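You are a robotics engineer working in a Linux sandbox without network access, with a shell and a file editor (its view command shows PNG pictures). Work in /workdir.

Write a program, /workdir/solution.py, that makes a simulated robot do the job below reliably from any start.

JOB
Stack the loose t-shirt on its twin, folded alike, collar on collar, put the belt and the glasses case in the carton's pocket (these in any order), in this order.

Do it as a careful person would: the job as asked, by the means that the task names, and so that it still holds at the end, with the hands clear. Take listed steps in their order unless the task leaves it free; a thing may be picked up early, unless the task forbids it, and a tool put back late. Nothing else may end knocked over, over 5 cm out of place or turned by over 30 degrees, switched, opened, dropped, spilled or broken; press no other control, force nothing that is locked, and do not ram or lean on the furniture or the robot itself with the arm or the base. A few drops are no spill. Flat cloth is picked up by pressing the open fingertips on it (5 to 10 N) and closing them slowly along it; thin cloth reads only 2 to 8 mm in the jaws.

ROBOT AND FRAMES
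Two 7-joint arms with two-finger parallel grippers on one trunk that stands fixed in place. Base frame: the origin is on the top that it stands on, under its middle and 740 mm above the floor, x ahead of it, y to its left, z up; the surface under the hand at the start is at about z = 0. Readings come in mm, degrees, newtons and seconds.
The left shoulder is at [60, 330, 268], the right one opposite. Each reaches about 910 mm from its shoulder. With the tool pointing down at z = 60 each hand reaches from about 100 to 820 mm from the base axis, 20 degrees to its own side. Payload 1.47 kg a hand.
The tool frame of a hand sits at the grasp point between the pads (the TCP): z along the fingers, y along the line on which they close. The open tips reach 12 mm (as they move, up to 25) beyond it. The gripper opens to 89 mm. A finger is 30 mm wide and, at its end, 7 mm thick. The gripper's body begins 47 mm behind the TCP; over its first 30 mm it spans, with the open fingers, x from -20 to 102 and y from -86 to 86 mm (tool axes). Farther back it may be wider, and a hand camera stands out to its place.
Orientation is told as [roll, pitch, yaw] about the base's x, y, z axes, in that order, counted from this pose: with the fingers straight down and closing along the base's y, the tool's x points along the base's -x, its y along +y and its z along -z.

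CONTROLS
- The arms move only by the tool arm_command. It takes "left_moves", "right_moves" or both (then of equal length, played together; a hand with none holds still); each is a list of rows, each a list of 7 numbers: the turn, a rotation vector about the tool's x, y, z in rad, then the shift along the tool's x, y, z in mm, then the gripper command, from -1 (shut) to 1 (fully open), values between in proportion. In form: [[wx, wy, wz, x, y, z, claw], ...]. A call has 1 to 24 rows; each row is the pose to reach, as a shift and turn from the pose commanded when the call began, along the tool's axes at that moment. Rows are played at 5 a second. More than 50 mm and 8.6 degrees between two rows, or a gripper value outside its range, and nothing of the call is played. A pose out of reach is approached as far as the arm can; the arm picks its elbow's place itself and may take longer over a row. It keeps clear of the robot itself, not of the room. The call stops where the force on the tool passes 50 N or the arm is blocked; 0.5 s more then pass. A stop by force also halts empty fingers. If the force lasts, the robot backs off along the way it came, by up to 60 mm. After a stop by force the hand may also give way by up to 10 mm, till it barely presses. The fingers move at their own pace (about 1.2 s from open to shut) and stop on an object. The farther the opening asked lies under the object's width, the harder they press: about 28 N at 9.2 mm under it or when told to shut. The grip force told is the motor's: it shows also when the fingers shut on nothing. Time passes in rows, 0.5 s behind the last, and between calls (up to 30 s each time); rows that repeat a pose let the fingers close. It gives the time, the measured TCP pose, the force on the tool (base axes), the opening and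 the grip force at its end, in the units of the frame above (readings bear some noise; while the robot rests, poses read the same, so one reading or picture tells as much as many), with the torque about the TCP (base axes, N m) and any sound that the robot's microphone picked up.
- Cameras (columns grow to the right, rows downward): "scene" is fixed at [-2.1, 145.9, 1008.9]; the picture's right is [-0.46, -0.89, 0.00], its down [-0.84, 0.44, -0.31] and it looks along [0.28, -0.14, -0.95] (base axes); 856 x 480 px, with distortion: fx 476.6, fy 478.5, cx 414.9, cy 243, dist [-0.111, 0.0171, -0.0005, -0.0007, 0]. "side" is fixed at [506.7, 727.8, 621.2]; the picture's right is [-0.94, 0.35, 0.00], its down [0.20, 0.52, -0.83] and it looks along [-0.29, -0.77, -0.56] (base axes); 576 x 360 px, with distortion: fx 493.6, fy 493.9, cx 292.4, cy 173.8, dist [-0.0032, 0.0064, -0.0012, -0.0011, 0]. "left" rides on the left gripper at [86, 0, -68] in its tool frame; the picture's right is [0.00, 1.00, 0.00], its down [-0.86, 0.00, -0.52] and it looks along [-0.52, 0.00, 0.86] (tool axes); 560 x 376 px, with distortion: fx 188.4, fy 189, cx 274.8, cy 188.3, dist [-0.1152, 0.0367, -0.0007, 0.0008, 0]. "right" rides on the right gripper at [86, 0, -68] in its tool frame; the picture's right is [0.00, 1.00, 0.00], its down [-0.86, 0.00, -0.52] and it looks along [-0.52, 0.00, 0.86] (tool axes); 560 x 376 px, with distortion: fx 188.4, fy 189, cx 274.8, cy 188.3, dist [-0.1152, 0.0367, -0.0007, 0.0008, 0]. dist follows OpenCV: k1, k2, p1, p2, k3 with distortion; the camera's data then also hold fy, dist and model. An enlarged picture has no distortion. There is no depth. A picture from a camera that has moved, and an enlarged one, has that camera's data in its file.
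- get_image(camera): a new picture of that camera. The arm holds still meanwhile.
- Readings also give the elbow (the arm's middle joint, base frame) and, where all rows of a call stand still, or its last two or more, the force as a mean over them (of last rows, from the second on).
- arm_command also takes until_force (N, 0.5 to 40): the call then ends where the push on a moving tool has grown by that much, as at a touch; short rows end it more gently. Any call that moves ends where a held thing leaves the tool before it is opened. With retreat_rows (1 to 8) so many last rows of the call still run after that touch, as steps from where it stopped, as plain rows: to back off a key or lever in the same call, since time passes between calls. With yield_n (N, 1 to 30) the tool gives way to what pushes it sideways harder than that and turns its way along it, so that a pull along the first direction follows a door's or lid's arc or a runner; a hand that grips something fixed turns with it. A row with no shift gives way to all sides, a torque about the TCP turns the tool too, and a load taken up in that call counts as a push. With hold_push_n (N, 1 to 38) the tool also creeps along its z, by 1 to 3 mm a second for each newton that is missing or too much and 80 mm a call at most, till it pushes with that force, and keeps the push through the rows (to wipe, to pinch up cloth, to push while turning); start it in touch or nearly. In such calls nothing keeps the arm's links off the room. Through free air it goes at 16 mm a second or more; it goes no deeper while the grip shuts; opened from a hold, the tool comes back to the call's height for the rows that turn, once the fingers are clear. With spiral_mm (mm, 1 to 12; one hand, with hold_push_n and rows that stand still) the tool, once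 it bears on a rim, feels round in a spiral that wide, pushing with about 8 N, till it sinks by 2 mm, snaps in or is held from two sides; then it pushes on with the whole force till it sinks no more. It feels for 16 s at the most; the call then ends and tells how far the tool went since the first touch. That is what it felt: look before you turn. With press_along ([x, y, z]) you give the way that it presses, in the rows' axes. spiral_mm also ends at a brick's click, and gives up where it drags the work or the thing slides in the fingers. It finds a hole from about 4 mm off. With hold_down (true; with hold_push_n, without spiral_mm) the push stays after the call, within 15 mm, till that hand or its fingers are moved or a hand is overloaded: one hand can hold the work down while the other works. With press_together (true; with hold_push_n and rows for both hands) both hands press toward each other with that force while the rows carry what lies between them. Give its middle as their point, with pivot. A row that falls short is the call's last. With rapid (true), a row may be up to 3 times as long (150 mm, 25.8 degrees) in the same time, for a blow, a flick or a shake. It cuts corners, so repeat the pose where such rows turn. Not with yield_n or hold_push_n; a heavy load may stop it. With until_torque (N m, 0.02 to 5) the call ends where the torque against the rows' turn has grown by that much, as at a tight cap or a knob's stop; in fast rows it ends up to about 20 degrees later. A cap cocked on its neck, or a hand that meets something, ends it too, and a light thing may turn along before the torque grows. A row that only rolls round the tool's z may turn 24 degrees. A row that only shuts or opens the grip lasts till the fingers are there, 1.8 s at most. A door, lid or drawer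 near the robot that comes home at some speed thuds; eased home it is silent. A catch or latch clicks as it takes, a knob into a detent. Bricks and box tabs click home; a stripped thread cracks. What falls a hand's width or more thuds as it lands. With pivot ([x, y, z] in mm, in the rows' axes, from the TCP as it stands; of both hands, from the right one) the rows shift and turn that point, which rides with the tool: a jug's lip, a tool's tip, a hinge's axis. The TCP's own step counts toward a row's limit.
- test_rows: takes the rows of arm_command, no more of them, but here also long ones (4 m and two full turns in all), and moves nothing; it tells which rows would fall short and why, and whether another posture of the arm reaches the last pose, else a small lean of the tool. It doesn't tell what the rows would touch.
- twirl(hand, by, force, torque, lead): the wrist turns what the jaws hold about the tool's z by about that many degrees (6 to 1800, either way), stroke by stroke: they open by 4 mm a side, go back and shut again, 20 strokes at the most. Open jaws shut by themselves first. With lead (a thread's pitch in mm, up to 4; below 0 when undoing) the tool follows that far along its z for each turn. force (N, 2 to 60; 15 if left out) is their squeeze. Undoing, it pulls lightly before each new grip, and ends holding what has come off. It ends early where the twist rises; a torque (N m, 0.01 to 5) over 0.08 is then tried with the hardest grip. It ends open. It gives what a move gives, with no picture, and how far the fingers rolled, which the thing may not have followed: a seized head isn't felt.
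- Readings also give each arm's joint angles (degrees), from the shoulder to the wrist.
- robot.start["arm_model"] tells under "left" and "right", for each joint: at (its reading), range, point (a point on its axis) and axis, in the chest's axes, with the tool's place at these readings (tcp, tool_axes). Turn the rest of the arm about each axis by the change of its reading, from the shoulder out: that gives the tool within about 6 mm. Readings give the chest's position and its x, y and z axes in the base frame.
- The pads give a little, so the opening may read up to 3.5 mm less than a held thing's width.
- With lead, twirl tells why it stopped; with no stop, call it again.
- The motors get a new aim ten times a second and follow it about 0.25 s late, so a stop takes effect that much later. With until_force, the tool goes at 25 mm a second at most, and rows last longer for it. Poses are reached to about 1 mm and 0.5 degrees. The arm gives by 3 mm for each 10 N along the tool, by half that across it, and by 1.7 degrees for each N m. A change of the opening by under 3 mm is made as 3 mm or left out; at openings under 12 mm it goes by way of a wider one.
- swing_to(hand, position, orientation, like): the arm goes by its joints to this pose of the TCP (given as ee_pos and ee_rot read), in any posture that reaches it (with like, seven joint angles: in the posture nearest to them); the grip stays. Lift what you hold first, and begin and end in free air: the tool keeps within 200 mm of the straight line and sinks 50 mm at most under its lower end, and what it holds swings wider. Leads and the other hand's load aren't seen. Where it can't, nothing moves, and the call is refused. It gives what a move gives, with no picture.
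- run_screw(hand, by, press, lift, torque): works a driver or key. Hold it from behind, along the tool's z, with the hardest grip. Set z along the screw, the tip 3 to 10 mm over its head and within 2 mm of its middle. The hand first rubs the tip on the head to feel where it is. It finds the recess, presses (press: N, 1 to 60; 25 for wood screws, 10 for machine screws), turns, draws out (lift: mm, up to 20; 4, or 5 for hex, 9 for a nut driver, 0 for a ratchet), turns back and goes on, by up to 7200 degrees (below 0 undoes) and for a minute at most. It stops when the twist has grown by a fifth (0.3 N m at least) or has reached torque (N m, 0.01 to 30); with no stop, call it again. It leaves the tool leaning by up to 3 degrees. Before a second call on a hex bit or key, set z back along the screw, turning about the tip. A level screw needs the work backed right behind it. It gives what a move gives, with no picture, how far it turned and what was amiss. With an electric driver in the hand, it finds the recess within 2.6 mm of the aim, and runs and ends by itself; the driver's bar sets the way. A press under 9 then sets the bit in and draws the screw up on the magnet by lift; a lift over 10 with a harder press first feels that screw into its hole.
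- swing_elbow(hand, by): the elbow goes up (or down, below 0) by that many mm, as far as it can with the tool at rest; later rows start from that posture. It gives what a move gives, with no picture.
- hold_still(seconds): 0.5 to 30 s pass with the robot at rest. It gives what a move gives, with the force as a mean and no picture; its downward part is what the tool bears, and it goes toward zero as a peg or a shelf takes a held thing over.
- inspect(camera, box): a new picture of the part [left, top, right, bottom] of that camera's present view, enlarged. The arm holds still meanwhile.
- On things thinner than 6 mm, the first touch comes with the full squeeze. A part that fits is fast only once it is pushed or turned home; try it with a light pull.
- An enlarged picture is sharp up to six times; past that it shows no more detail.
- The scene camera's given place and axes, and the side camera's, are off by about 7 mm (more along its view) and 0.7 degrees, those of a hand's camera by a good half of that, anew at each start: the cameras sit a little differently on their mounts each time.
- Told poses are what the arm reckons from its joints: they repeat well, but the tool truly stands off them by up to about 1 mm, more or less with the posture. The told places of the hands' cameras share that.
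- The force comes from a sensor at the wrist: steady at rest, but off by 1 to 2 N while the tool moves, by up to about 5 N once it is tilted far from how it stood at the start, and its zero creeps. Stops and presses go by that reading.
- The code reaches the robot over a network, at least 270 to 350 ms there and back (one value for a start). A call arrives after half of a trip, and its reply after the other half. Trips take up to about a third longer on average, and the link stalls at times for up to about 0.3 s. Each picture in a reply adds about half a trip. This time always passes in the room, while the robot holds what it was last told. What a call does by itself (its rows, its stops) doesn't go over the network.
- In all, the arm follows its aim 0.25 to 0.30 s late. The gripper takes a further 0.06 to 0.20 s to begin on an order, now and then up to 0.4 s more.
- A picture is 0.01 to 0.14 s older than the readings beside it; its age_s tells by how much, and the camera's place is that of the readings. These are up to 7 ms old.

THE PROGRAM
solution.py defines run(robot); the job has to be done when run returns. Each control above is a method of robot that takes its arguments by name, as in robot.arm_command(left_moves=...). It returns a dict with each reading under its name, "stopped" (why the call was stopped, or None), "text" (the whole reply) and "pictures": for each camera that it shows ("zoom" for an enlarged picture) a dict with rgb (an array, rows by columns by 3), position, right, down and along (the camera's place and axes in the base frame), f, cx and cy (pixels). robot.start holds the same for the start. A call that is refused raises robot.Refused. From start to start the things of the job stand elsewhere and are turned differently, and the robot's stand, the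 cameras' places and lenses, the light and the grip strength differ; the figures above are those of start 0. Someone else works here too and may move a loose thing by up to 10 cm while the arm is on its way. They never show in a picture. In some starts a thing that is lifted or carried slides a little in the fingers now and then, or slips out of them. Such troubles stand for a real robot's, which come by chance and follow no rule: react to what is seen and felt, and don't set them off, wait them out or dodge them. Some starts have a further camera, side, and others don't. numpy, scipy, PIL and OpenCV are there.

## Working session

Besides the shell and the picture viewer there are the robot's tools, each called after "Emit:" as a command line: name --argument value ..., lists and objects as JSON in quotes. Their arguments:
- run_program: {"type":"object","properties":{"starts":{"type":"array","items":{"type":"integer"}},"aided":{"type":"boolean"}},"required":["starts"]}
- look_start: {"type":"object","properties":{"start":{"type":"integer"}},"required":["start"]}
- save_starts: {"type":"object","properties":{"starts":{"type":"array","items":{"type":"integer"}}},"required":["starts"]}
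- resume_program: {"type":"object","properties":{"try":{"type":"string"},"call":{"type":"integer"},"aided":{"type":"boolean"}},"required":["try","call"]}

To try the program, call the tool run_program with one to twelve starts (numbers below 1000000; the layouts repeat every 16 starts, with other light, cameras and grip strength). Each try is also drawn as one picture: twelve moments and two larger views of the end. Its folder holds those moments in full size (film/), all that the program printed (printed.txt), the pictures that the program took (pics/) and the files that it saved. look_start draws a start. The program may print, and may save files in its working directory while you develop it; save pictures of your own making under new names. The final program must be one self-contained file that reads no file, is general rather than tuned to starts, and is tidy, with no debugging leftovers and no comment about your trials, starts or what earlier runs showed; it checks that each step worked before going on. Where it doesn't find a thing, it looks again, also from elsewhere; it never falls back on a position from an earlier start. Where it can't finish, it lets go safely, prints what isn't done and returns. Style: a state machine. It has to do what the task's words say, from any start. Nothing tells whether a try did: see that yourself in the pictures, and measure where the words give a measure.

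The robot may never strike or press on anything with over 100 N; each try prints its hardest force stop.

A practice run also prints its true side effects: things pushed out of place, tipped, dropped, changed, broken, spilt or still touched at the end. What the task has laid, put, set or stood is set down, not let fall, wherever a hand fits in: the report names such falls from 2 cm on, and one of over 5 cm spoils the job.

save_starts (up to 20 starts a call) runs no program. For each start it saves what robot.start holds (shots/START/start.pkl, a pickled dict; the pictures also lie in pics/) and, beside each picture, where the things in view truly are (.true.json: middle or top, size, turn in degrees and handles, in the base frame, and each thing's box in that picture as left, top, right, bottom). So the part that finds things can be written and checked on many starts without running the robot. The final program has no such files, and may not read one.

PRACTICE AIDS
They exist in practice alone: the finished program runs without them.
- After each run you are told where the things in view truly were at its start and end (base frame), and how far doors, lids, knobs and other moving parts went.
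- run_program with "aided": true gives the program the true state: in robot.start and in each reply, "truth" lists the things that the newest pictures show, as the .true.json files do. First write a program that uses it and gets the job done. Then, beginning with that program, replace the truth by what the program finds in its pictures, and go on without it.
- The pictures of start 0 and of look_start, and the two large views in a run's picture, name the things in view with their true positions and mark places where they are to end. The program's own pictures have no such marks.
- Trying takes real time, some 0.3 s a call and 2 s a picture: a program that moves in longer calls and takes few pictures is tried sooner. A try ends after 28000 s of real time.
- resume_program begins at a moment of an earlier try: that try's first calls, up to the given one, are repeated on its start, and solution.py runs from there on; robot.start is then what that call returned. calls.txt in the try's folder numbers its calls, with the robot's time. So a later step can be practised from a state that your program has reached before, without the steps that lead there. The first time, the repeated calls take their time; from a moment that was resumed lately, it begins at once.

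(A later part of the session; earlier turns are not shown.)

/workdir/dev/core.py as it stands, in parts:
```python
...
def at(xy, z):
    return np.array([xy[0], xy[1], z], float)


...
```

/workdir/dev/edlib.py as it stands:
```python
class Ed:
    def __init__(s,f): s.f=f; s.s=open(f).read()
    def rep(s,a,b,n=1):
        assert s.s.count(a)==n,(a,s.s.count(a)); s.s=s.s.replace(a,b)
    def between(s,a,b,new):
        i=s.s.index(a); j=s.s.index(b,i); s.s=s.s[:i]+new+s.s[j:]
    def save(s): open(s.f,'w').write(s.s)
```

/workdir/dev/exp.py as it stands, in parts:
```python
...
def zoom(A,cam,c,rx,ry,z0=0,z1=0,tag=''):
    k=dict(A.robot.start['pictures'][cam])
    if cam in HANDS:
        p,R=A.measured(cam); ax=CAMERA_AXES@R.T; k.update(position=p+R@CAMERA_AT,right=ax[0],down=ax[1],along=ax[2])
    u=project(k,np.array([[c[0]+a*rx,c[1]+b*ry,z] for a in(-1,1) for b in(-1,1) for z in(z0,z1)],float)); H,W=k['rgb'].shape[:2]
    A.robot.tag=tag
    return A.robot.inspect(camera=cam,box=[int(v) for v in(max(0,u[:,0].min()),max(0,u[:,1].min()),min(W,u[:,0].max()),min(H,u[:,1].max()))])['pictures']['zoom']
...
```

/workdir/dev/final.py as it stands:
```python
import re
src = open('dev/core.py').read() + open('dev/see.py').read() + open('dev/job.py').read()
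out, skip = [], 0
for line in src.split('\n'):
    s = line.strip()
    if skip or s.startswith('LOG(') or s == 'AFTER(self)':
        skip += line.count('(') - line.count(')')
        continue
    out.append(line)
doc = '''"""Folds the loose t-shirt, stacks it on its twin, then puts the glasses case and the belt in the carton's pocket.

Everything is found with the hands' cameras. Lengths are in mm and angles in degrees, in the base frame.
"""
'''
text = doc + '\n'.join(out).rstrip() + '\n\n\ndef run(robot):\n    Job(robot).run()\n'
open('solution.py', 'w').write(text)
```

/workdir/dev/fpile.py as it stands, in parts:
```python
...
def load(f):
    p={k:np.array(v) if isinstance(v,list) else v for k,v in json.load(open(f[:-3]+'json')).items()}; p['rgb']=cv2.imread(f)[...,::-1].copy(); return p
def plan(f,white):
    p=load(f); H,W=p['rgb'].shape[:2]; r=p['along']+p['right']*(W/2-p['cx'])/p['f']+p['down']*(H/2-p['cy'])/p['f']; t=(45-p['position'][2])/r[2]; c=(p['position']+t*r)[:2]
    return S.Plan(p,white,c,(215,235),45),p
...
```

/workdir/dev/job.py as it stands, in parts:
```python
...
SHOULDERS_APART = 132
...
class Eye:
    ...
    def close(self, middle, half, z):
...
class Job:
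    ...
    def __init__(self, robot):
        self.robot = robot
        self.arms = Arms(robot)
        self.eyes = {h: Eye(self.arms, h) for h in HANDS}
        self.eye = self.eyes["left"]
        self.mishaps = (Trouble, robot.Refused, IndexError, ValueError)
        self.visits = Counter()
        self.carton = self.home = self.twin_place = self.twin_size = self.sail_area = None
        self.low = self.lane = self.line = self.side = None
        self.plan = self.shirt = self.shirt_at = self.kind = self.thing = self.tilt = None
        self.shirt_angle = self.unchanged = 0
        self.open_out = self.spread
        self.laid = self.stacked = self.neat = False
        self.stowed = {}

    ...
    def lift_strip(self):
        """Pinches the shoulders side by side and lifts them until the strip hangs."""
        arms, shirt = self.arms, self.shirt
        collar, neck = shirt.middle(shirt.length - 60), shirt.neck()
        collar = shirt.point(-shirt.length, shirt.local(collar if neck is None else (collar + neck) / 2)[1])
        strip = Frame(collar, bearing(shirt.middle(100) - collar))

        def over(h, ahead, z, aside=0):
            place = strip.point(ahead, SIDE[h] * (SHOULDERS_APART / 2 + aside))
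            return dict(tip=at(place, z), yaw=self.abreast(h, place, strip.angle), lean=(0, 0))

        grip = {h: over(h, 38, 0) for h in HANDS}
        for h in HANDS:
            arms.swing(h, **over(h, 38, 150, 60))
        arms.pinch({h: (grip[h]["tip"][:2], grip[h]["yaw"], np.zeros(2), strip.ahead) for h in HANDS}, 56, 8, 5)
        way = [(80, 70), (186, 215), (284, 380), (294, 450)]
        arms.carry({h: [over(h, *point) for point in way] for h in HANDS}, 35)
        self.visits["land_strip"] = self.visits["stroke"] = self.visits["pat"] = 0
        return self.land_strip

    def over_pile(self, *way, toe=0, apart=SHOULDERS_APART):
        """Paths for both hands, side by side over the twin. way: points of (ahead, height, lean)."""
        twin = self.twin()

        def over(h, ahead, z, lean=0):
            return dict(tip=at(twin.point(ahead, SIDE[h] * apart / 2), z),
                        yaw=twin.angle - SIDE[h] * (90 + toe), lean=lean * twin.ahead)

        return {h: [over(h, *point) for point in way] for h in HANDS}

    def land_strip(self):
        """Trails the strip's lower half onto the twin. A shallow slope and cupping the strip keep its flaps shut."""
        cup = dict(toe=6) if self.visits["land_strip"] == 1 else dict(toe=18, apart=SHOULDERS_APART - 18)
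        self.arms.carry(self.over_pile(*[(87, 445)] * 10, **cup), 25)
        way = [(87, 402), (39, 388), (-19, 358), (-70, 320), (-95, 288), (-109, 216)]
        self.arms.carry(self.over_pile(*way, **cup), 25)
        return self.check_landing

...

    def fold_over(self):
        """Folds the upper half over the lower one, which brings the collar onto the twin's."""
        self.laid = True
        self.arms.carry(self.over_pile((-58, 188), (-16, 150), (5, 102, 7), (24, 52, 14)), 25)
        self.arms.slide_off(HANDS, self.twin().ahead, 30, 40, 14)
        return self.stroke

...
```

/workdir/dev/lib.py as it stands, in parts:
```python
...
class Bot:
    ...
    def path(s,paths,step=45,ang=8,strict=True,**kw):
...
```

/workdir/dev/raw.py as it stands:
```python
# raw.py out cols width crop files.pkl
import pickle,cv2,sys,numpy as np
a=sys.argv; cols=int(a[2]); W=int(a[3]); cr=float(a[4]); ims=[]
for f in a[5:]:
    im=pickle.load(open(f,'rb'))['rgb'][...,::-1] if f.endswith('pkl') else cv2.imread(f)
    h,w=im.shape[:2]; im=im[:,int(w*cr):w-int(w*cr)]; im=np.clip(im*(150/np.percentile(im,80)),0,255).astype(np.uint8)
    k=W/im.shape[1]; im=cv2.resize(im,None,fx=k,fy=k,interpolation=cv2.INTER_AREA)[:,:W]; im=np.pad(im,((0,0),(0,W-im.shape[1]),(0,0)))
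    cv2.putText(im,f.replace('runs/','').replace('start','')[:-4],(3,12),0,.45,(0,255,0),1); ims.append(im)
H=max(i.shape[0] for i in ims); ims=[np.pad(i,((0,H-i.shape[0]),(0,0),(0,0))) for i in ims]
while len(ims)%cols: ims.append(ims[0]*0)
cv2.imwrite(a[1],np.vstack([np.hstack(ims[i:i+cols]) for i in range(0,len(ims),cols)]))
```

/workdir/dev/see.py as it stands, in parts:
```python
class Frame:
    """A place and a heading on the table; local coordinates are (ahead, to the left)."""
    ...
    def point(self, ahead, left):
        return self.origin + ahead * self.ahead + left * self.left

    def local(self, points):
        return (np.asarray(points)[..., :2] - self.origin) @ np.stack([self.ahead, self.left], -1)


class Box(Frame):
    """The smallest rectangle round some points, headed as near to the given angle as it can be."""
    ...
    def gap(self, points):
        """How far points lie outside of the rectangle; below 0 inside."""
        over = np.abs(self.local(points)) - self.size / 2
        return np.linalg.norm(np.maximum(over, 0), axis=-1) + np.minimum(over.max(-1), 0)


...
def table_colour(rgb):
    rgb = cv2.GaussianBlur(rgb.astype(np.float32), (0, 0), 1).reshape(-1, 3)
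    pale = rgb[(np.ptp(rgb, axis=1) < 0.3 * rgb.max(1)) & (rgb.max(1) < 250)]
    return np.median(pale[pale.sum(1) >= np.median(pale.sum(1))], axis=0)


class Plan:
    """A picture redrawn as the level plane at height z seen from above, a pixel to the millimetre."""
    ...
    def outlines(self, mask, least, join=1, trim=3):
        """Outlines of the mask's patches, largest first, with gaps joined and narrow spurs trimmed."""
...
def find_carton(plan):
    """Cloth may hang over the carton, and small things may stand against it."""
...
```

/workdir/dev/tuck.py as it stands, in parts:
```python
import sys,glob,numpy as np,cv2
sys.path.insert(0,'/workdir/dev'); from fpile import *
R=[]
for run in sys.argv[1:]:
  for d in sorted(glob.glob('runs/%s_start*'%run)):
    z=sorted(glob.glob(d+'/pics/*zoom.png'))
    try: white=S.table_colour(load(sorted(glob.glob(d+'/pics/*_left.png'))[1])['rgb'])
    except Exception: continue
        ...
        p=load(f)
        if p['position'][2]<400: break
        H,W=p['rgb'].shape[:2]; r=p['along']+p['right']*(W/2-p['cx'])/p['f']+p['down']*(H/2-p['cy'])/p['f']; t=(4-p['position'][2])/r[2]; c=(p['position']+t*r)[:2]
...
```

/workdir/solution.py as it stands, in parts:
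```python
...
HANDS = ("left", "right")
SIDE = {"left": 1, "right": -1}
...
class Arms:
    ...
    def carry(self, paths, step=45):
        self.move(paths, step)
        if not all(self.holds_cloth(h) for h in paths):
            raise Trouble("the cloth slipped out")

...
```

```bash
cd /workdir; grep -n "over_pile(" dev/job_029.py | cut -c1-220; grep -n -A4 "def land_strip" dev/job_029.py | cut -c1-200; python3 dev/pile.py 027 | tail -13
```

```text
467:    def over_pile(self, *way):
479:        self.arms.carry(self.over_pile(*[(90, 445)] * 10), 25)
480:        self.arms.carry(self.over_pile((90, 402), (42, 388), (-16, 358), (-67, 320), (-92, 288), (-106, 216)), 25)
493:            self.arms.carry(self.over_pile((-50, 300), (50, 400), (90, 445)))
500:        self.arms.carry(self.over_pile((-58, 188), (-16, 150), (5, 102, 7), (24, 52, 14)), 25)
507:                        for h, (above, behind) in self.over_pile((-5, 110, 10), (0, 60, 10)).items()})
508:        self.arms.move(self.over_pile((85, 60, 14), (115, 75, 14)), 15)
509:        self.arms.move(self.over_pile((115, 120), (30, 230, 0, 60)))
524:            for h, (above,) in self.over_pile((30, 230, 0, 60)).items():
477:    def land_strip(self):
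478-        """Trails the strip's lower half onto the twin, at a shallow slope so that its flaps stay shut."""
479-        self.arms.carry(self.over_pile(*[(90, 445)] * 10), 25)
480-        self.arms.carry(self.over_pile((90, 402), (42, 388), (-16, 358), (-67, 320), (-92, 288), (-106, 216)), 25)
481-        return self.check_landing
027_start288 twin [218. 182.] front,left,back,right [-2  8 12 -2] tips [106.   5.] sail [-21.   7.] rise 127.0
027_start289 twin [218. 181.] front,left,back,right [14  3  4 -5] tips [119.  -2.] sail [-2.  7.] rise 122.0
027_start290 twin [220. 181.] front,left,back,right [8 5 7 0] tips [118.  -2.] sail [-5.  3.] rise 123.0
027_start291 twin [219. 182.] front,left,back,right [ 4 -5  6 15] tips [112.   7.] sail [-13.  -0.] rise 125.0
027_start292 twin [219. 182.] front,left,back,right [12  4  4  6] tips [118.   1.] sail [-7.  6.] rise 125.0
027_start293 twin [220. 182.] front,left,back,right [ 5  1 12  8] tips [111.  -6.] sail [-13.   3.] rise 123.0
027_start294 twin [220. 183.] front,left,back,right [-3 -3 13  0] tips [106.  -4.] sail [-23.  -2.] rise 129.0
027_start295 twin [220. 183.] front,left,back,right [ 6  3 18  3] tips [115.  -0.] sail [-13.  -1.] rise 128.0
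027_start297 twin [218. 182.] front,left,back,right [ 7 -6 12 10] tips [115.   4.] sail [-11.   3.] rise 126.0
027_start298 twin [219. 182.] front,left,back,right [ 5 -2 10  2] tips [113.  -7.] sail [-12.   2.] rise 125.0
027_start299 twin [219. 181.] front,left,back,right [ 9 -2  3 11] tips [118.  11.] sail [-12.  -4.] rise 129.0
[  6.    0.5   9.2   4.4 113.8   0.5 -12.    2.2] [4.8 4.3 4.6 5.9 4.4 5.4 5.8 3.6]
```

```bash
cd /workdir; cat > dev/waist.py <<'EOF'
import sys,glob,numpy as np,cv2
sys.path.insert(0,'/workdir/dev'); from fpile import *
R=[]
for run in sys.argv[1:]:
  for d in sorted(glob.glob('runs/%s_start*'%run)):
   try:
    z=sorted(glob.glob(d+'/pics/*zoom.png')); white=S.table_colour(load(sorted(glob.glob(d+'/pics/*_left.png'))[1])['rgb'])
    a,b=[S.find_carton(plan(f,white)[0]) for f in z[:2]]; err=S.Frame((0,0),90).local(b.origin-a.origin)/2; sc=(a.size+b.size).sum()/(2*605); bias=np.array([*err,(sc-1)*435])
    def bp(f,yaw,c,half,zz,on=1):
        p=load(f); return S.Plan(dict(p,position=p['position']-on*S.at(S.Frame((0,0),yaw).point(*bias[:2]),bias[2])),white,c,half,zz)
    def top(f):
        C=S.find_carton(plan(f,white)[0]); P=bp(f,180,C.origin,(215,235),45); return P,S.find_carton(P)
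    P,C=top(z[2]); o=[o for o in P.outlines(P.shirt,25000) if C.gap(o).max()<0][0]
    T=S.Box(C.origin+(o-C.origin)*460/435); tp=C.local(T.origin); half=T.size[1]/2
    I=[i for i,f in enumerate(z) if 250<load(f)['position'][2]<350]; P,C=top(z[I[0]-1]); F=S.Frame(C.point(*tp),C.angle); out=[]
    for i,s in zip(I[-2:],(1,-1)):
        P=bp(z[i],F.angle-96,F.origin,(170,170),32,s>0); ah,si=F.local(P.outlines(P.shirt,5000)[0]).T; ov=s*si-half
        out+=[ov[(ah>-75)&(ah<-20)].max(),ov[ah>0].max()]
        m=P.xy[P.card&P.seen]
    P,C=top(z[-1]); F=S.Frame(C.point(*tp),C.angle); ah,si=F.local(P.outlines(P.shirt,20000)[0]).T
    fin=[(s*si-half)[m].max() for s in(1,-1) for m in(ah<-20,ah>0)]
    print(d[5:],len(I)//2,'L waist,front %3d %3d -> %3d %3d    R %3d %3d -> %3d %3d'%tuple(np.round(out[:2]+fin[:2]+out[2:]+fin[2:]))); R.append(out+fin)
   except Exception as e: print(d,repr(e))
R=np.array(R); print(R.mean(0).round(1),R.std(0).round(1)); print([np.corrcoef(R[:,i],R[:,4+i])[0,1].round(2) for i in range(4)],(R[:,:4]-R[:,4:]).std(0).round(1))
EOF
python3 dev/waist.py 027 030 032 033
```

```text
027_start288 1 L waist,front  -3   1 ->  -4   7    R   2   8 ->  -2  -2
027_start289 1 L waist,front   3   4 ->  -2   3    R   1   8 ->  -5  -5
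027_start290 1 L waist,front   2   2 ->   3   6    R   4   6 ->   0  -1
027_start291 1 L waist,front  -2   1 ->  -6  -7    R  18  11 ->  16  13
027_start292 1 L waist,front   4   3 ->   4   2    R   8   9 ->   4   5
027_start293 1 L waist,front  -2   0 ->  -1   1    R   3   2 ->   6   8
027_start294 1 L waist,front   3   2 ->  -2  -6    R  -2   5 ->  -4  -1
027_start295 1 L waist,front   4   4 ->   1   4    R   3   7 ->   0   2
runs/027_start296 IndexError('list index out of range')
027_start297 1 L waist,front  -2   2 ->  -6  -6    R   7   6 ->   5   9
027_start298 1 L waist,front  -4   0 ->  -2  -3    R  -3   4 ->  -4   2
027_start299 1 L waist,front  -2   2 -> -10  -2    R   8  12 ->   3  11
runs/030_start352 AttributeError("'NoneType' object has no attribute 'origin'")
030_start353 1 L waist,front   1   5 ->  -8  -2    R  11   6 ->   7   1
runs/030_start354 IndexError('list index out of range')
030_start355 1 L waist,front   3   1 ->   3   4    R  -1   4 ->  -3  -2
030_start356 1 L waist,front   5   3 ->   5   5    R  -6   1 ->  -5   6
030_start357 2 L waist,front   1   1 ->   1   1    R   0   7 ->  -6  -3
030_start358 1 L waist,front   8   5 ->   2   7    R   9  11 ->   5  12
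030_start360 1 L waist,front   5   1 ->   3   1    R   1   8 ->  -6  -4
030_start361 1 L waist,front   8   3 ->   4   6    R  -2   3 ->  -6  -4
030_start363 1 L waist,front   5   1 ->   6   4    R  -3   4 ->  -8   1
030_start365 1 L waist,front  -1   1 ->  -5   1    R   2   8 ->  -2   5
030_start366 1 L waist,front   2   2 ->   1   1    R   3  10 ->  -2  -2
032_start384 1 L waist,front  -1   2 ->  -4   0    R   4   9 ->  -6  -1
032_start385 1 L waist,front   2   6 ->   2  -3    R   1   6 ->  -6  -4
032_start386 1 L waist,front   1   2 ->   4  -2    R  10   8 ->   3   3
032_start387 1 L waist,front   1   5 ->  -2   7    R   6  11 ->  -1   2
032_start388 1 L waist,front  10   4 ->  10   6    R   9   8 ->   3   1
032_start389 1 L waist,front   5   5 ->   1   9    R   0   7 ->   4  -2
032_start390 1 L waist,front   9   7 ->   5   0    R   5  11 ->  -4  -2
032_start391 1 L waist,front   0   3 ->  -5   5    R  11  11 ->  10   7
032_start392 2 L waist,front   0   2 ->  -2   4    R   5  14 ->  -8   2
032_start397 1 L waist,front  -2  -1 ->  -2  -1    R  -5   1 ->  -6  -1
032_start398 1 L waist,front  -2   2 ->  -6  -3    R  -2   6 ->  -6  -3
032_start399 1 L waist,front  11   5 ->   5   4    R   4   8 ->  -3   0
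033_start1000 1 L waist,front  15  10 ->  14   4    R  -2   7 ->  -7  -2
033_start1001 1 L waist,front   3   6 -> -10  -4    R   9   9 ->   6   8
033_start1002 1 L waist,front   0   4 ->  -3   2    R  -5   2 ->  -5   2
033_start1003 2 L waist,front   7   3 ->   3  -6    R   5  12 ->   0  10
033_start1004 1 L waist,front   3   4 ->   1  -4    R   0   6 ->  -2   3
033_start1005 2 L waist,front  -3  -3 ->  -3   0    R  10  12 ->   5   6
033_start1006 1 L waist,front  -1   2 ->   1   1    R   1   9 ->  -6   1
033_start1007 3 L waist,front  -4   0 ->  -7   2    R   0   0 ->   5   6
033_start1008 1 L waist,front   8   6 ->  -2   0    R   8   6 ->   9   8
033_start1009 1 L waist,front   0   4 ->  -7  -5    R   0   7 ->  -4  -1
033_start1010 3 L waist,front  25  22 ->  21  14    R   0   6 ->  -5  -3
033_start1011 1 L waist,front  -2   2 ->  -6  -2    R  -5   2 ->  -7   3
[ 2.8  3.2  3.   7.1 -0.1  1.2 -0.8  2.1] [5.4 3.6 5.1 3.3 6.  4.4 5.6 4.7]
[np.float64(0.84), np.float64(0.42), np.float64(0.81), np.float64(0.22)] [3.3 4.4 3.4 5.2]
```

```bash
cd /workdir; ls runs/033_start1009/pics/*zoom.png | tr '\n' ' ' | sed 's#runs/033_start1009/pics/##g'; python3 dev/raw.py /tmp/a.png 4 450 0.1 $(ls runs/033_start1009/pics/*zoom.png | sed -n '7,9p;12,16p')
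```

```text
009_zoom.png 012_zoom.png 014_zoom.png 021_zoom.png 051_zoom.png 068_zoom.png 084_zoom.png 097_zoom.png 100_zoom.png 109_zoom.png 112_zoom.png 115_zoom.png 126_zoom.png 127_zoom.png 137_zoom.png 164_zoom.png 166_zoom.png 175_zoom.png 181_zoom.png 195_zoom.png 201_zoom.png 214_zoom.png 
```

View /tmp/a.png

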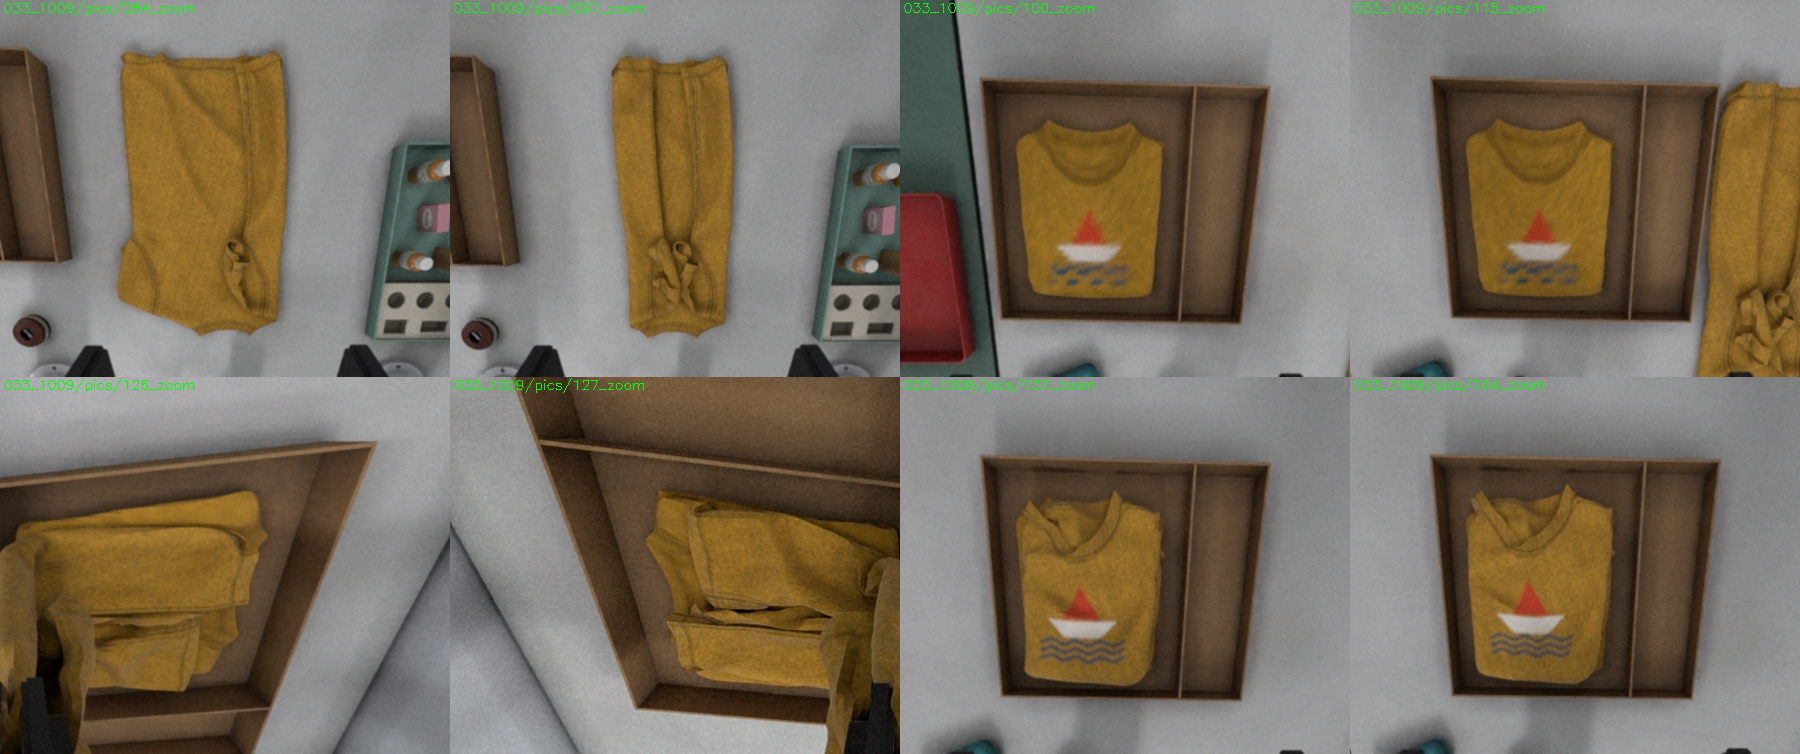

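```bash
cd /workdir; cp dev/job.py dev/job_033.py; python3 - <<'EOF'
import sys; sys.path.insert(0,'dev')
from edlib import Ed
e=Ed('dev/job.py')
e.rep("        self.shirt_angle = self.unchanged = 0\n","        self.shirt_angle = self.unchanged = self.askew = 0\n")
e.rep('''        self.visits["land_strip"] = self.visits["stroke"] = self.visits["pat"] = 0
''','''        self.visits["land_strip"] = self.visits["stroke"] = self.visits["pat"] = self.askew = 0
''')
e.rep("def over_pile(self, *way, toe=0, apart=SHOULDERS_APART):","def over_pile(self, *way, toe=0, apart=SHOULDERS_APART, aside=0):")
e.rep("twin.point(ahead, SIDE[h] * apart / 2), z),","twin.point(ahead, aside + SIDE[h] * apart / 2), z),")
e.between('''        cup = dict(toe=6)''','''    def fold_over''','''        cupped = dict(toe=18, apart=SHOULDERS_APART - 18, aside=-self.askew)
        hold = dict(toe=6) if self.visits["land_strip"] == 1 else cupped
        self.arms.carry(self.over_pile(*[(86, 445)] * 10, **hold), 25)
        way = [(86, 402), (38, 388), (-20, 358), (-71, 320), (-96, 288), (-110, 216)]
        self.arms.carry(self.over_pile(*way, **hold), 25)
        return self.check_landing

    def check_landing(self):
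        """An open flap, or a strip that hangs askew, sticks out over the twin's side; then the strip goes up again."""
        twin, at_hem, at_waist = self.twin(), 0, {}
        for h in HANDS:
            plan = self.eyes[h].close(twin.point(35, 0), (120, 160), 32)
            ahead, aside = twin.local(plan.outlines(plan.shirt, 5000)[0]).T
            over, near = np.abs(aside) - self.twin_size[1] / 2, SIDE[h] * aside > 0
            at_hem = max(at_hem, over[ahead > np.where(near, 0, 45)].max())
            at_waist[h] = over[near & (np.abs(ahead + 48) < 28)].max(initial=0)
        LOG("landing", at_hem, at_waist)
        if max(at_hem, *at_waist.values()) > 14 and self.visits["land_strip"] < 3:
            self.askew = np.clip(self.askew + (at_waist["left"] - at_waist["right"]) / 2, -12, 12)
            self.arms.carry(self.over_pile((-50, 300), (50, 400), (86, 445), toe=18))
            return self.land_strip
        return self.fold_over

''')
e.rep("(-58, 188), (-16, 150), (5, 102, 7), (24, 52, 14)","(-60, 188), (-19, 150), (1, 102, 7), (19, 52, 14)")
e.save()
EOF
python3 dev/final.py; python3 -c "import solution"; awk 'length>120{print FILENAME": "FNR": "length}' solution.py; diff solution.py dev/final_033.py
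```

```text
607c607
<         self.shirt_angle = self.unchanged = self.askew = 0
---
>         self.shirt_angle = self.unchanged = 0
930c930
<         self.visits["land_strip"] = self.visits["stroke"] = self.visits["pat"] = self.askew = 0
---
>         self.visits["land_strip"] = self.visits["stroke"] = self.visits["pat"] = 0
933c933
<     def over_pile(self, *way, toe=0, apart=SHOULDERS_APART, aside=0):
---
>     def over_pile(self, *way, toe=0, apart=SHOULDERS_APART):
938c938
<             return dict(tip=at(twin.point(ahead, aside + SIDE[h] * apart / 2), z),
---
>             return dict(tip=at(twin.point(ahead, SIDE[h] * apart / 2), z),
945,949c945,948
<         cupped = dict(toe=18, apart=SHOULDERS_APART - 18, aside=-self.askew)
<         hold = dict(toe=6) if self.visits["land_strip"] == 1 else cupped
<         self.arms.carry(self.over_pile(*[(86, 445)] * 10, **hold), 25)
<         way = [(86, 402), (38, 388), (-20, 358), (-71, 320), (-96, 288), (-110, 216)]
<         self.arms.carry(self.over_pile(*way, **hold), 25)
---
>         cup = dict(toe=6) if self.visits["land_strip"] == 1 else dict(toe=18, apart=SHOULDERS_APART - 18)
>         self.arms.carry(self.over_pile(*[(87, 445)] * 10, **cup), 25)
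>         way = [(87, 402), (39, 388), (-19, 358), (-70, 320), (-95, 288), (-109, 216)]
>         self.arms.carry(self.over_pile(*way, **cup), 25)
953,954c952,953
<         """An open flap, or a strip that hangs askew, sticks out over the twin's side; then the strip goes up again."""
<         twin, at_hem, at_waist = self.twin(), 0, {}
---
>         """A flap that has fallen open sticks out over the twin's side; then the strip goes up again."""
>         twin, reach = self.twin(), 0
956c955
<             plan = self.eyes[h].close(twin.point(35, 0), (120, 160), 32)
---
>             plan = self.eyes[h].close(twin.point(45, 0), (110, 160), 32)
958,963c957,959
<             over, near = np.abs(aside) - self.twin_size[1] / 2, SIDE[h] * aside > 0
<             at_hem = max(at_hem, over[ahead > np.where(near, 0, 45)].max())
<             at_waist[h] = over[near & (np.abs(ahead + 48) < 28)].max(initial=0)
<         if max(at_hem, *at_waist.values()) > 14 and self.visits["land_strip"] < 3:
<             self.askew = np.clip(self.askew + (at_waist["left"] - at_waist["right"]) / 2, -12, 12)
<             self.arms.carry(self.over_pile((-50, 300), (50, 400), (86, 445), toe=18))
---
>             reach = max(reach, np.abs(aside[ahead > np.where(SIDE[h] * aside > 0, 0, 45)]).max())
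>         if reach > self.twin_size[1] / 2 + 14 and self.visits["land_strip"] < 3:
>             self.arms.carry(self.over_pile((-50, 300), (50, 400), (87, 445), toe=18))
970c966
<         self.arms.carry(self.over_pile((-60, 188), (-19, 150), (1, 102, 7), (19, 52, 14)), 25)
---
>         self.arms.carry(self.over_pile((-58, 188), (-16, 150), (5, 102, 7), (24, 52, 14)), 25)
```

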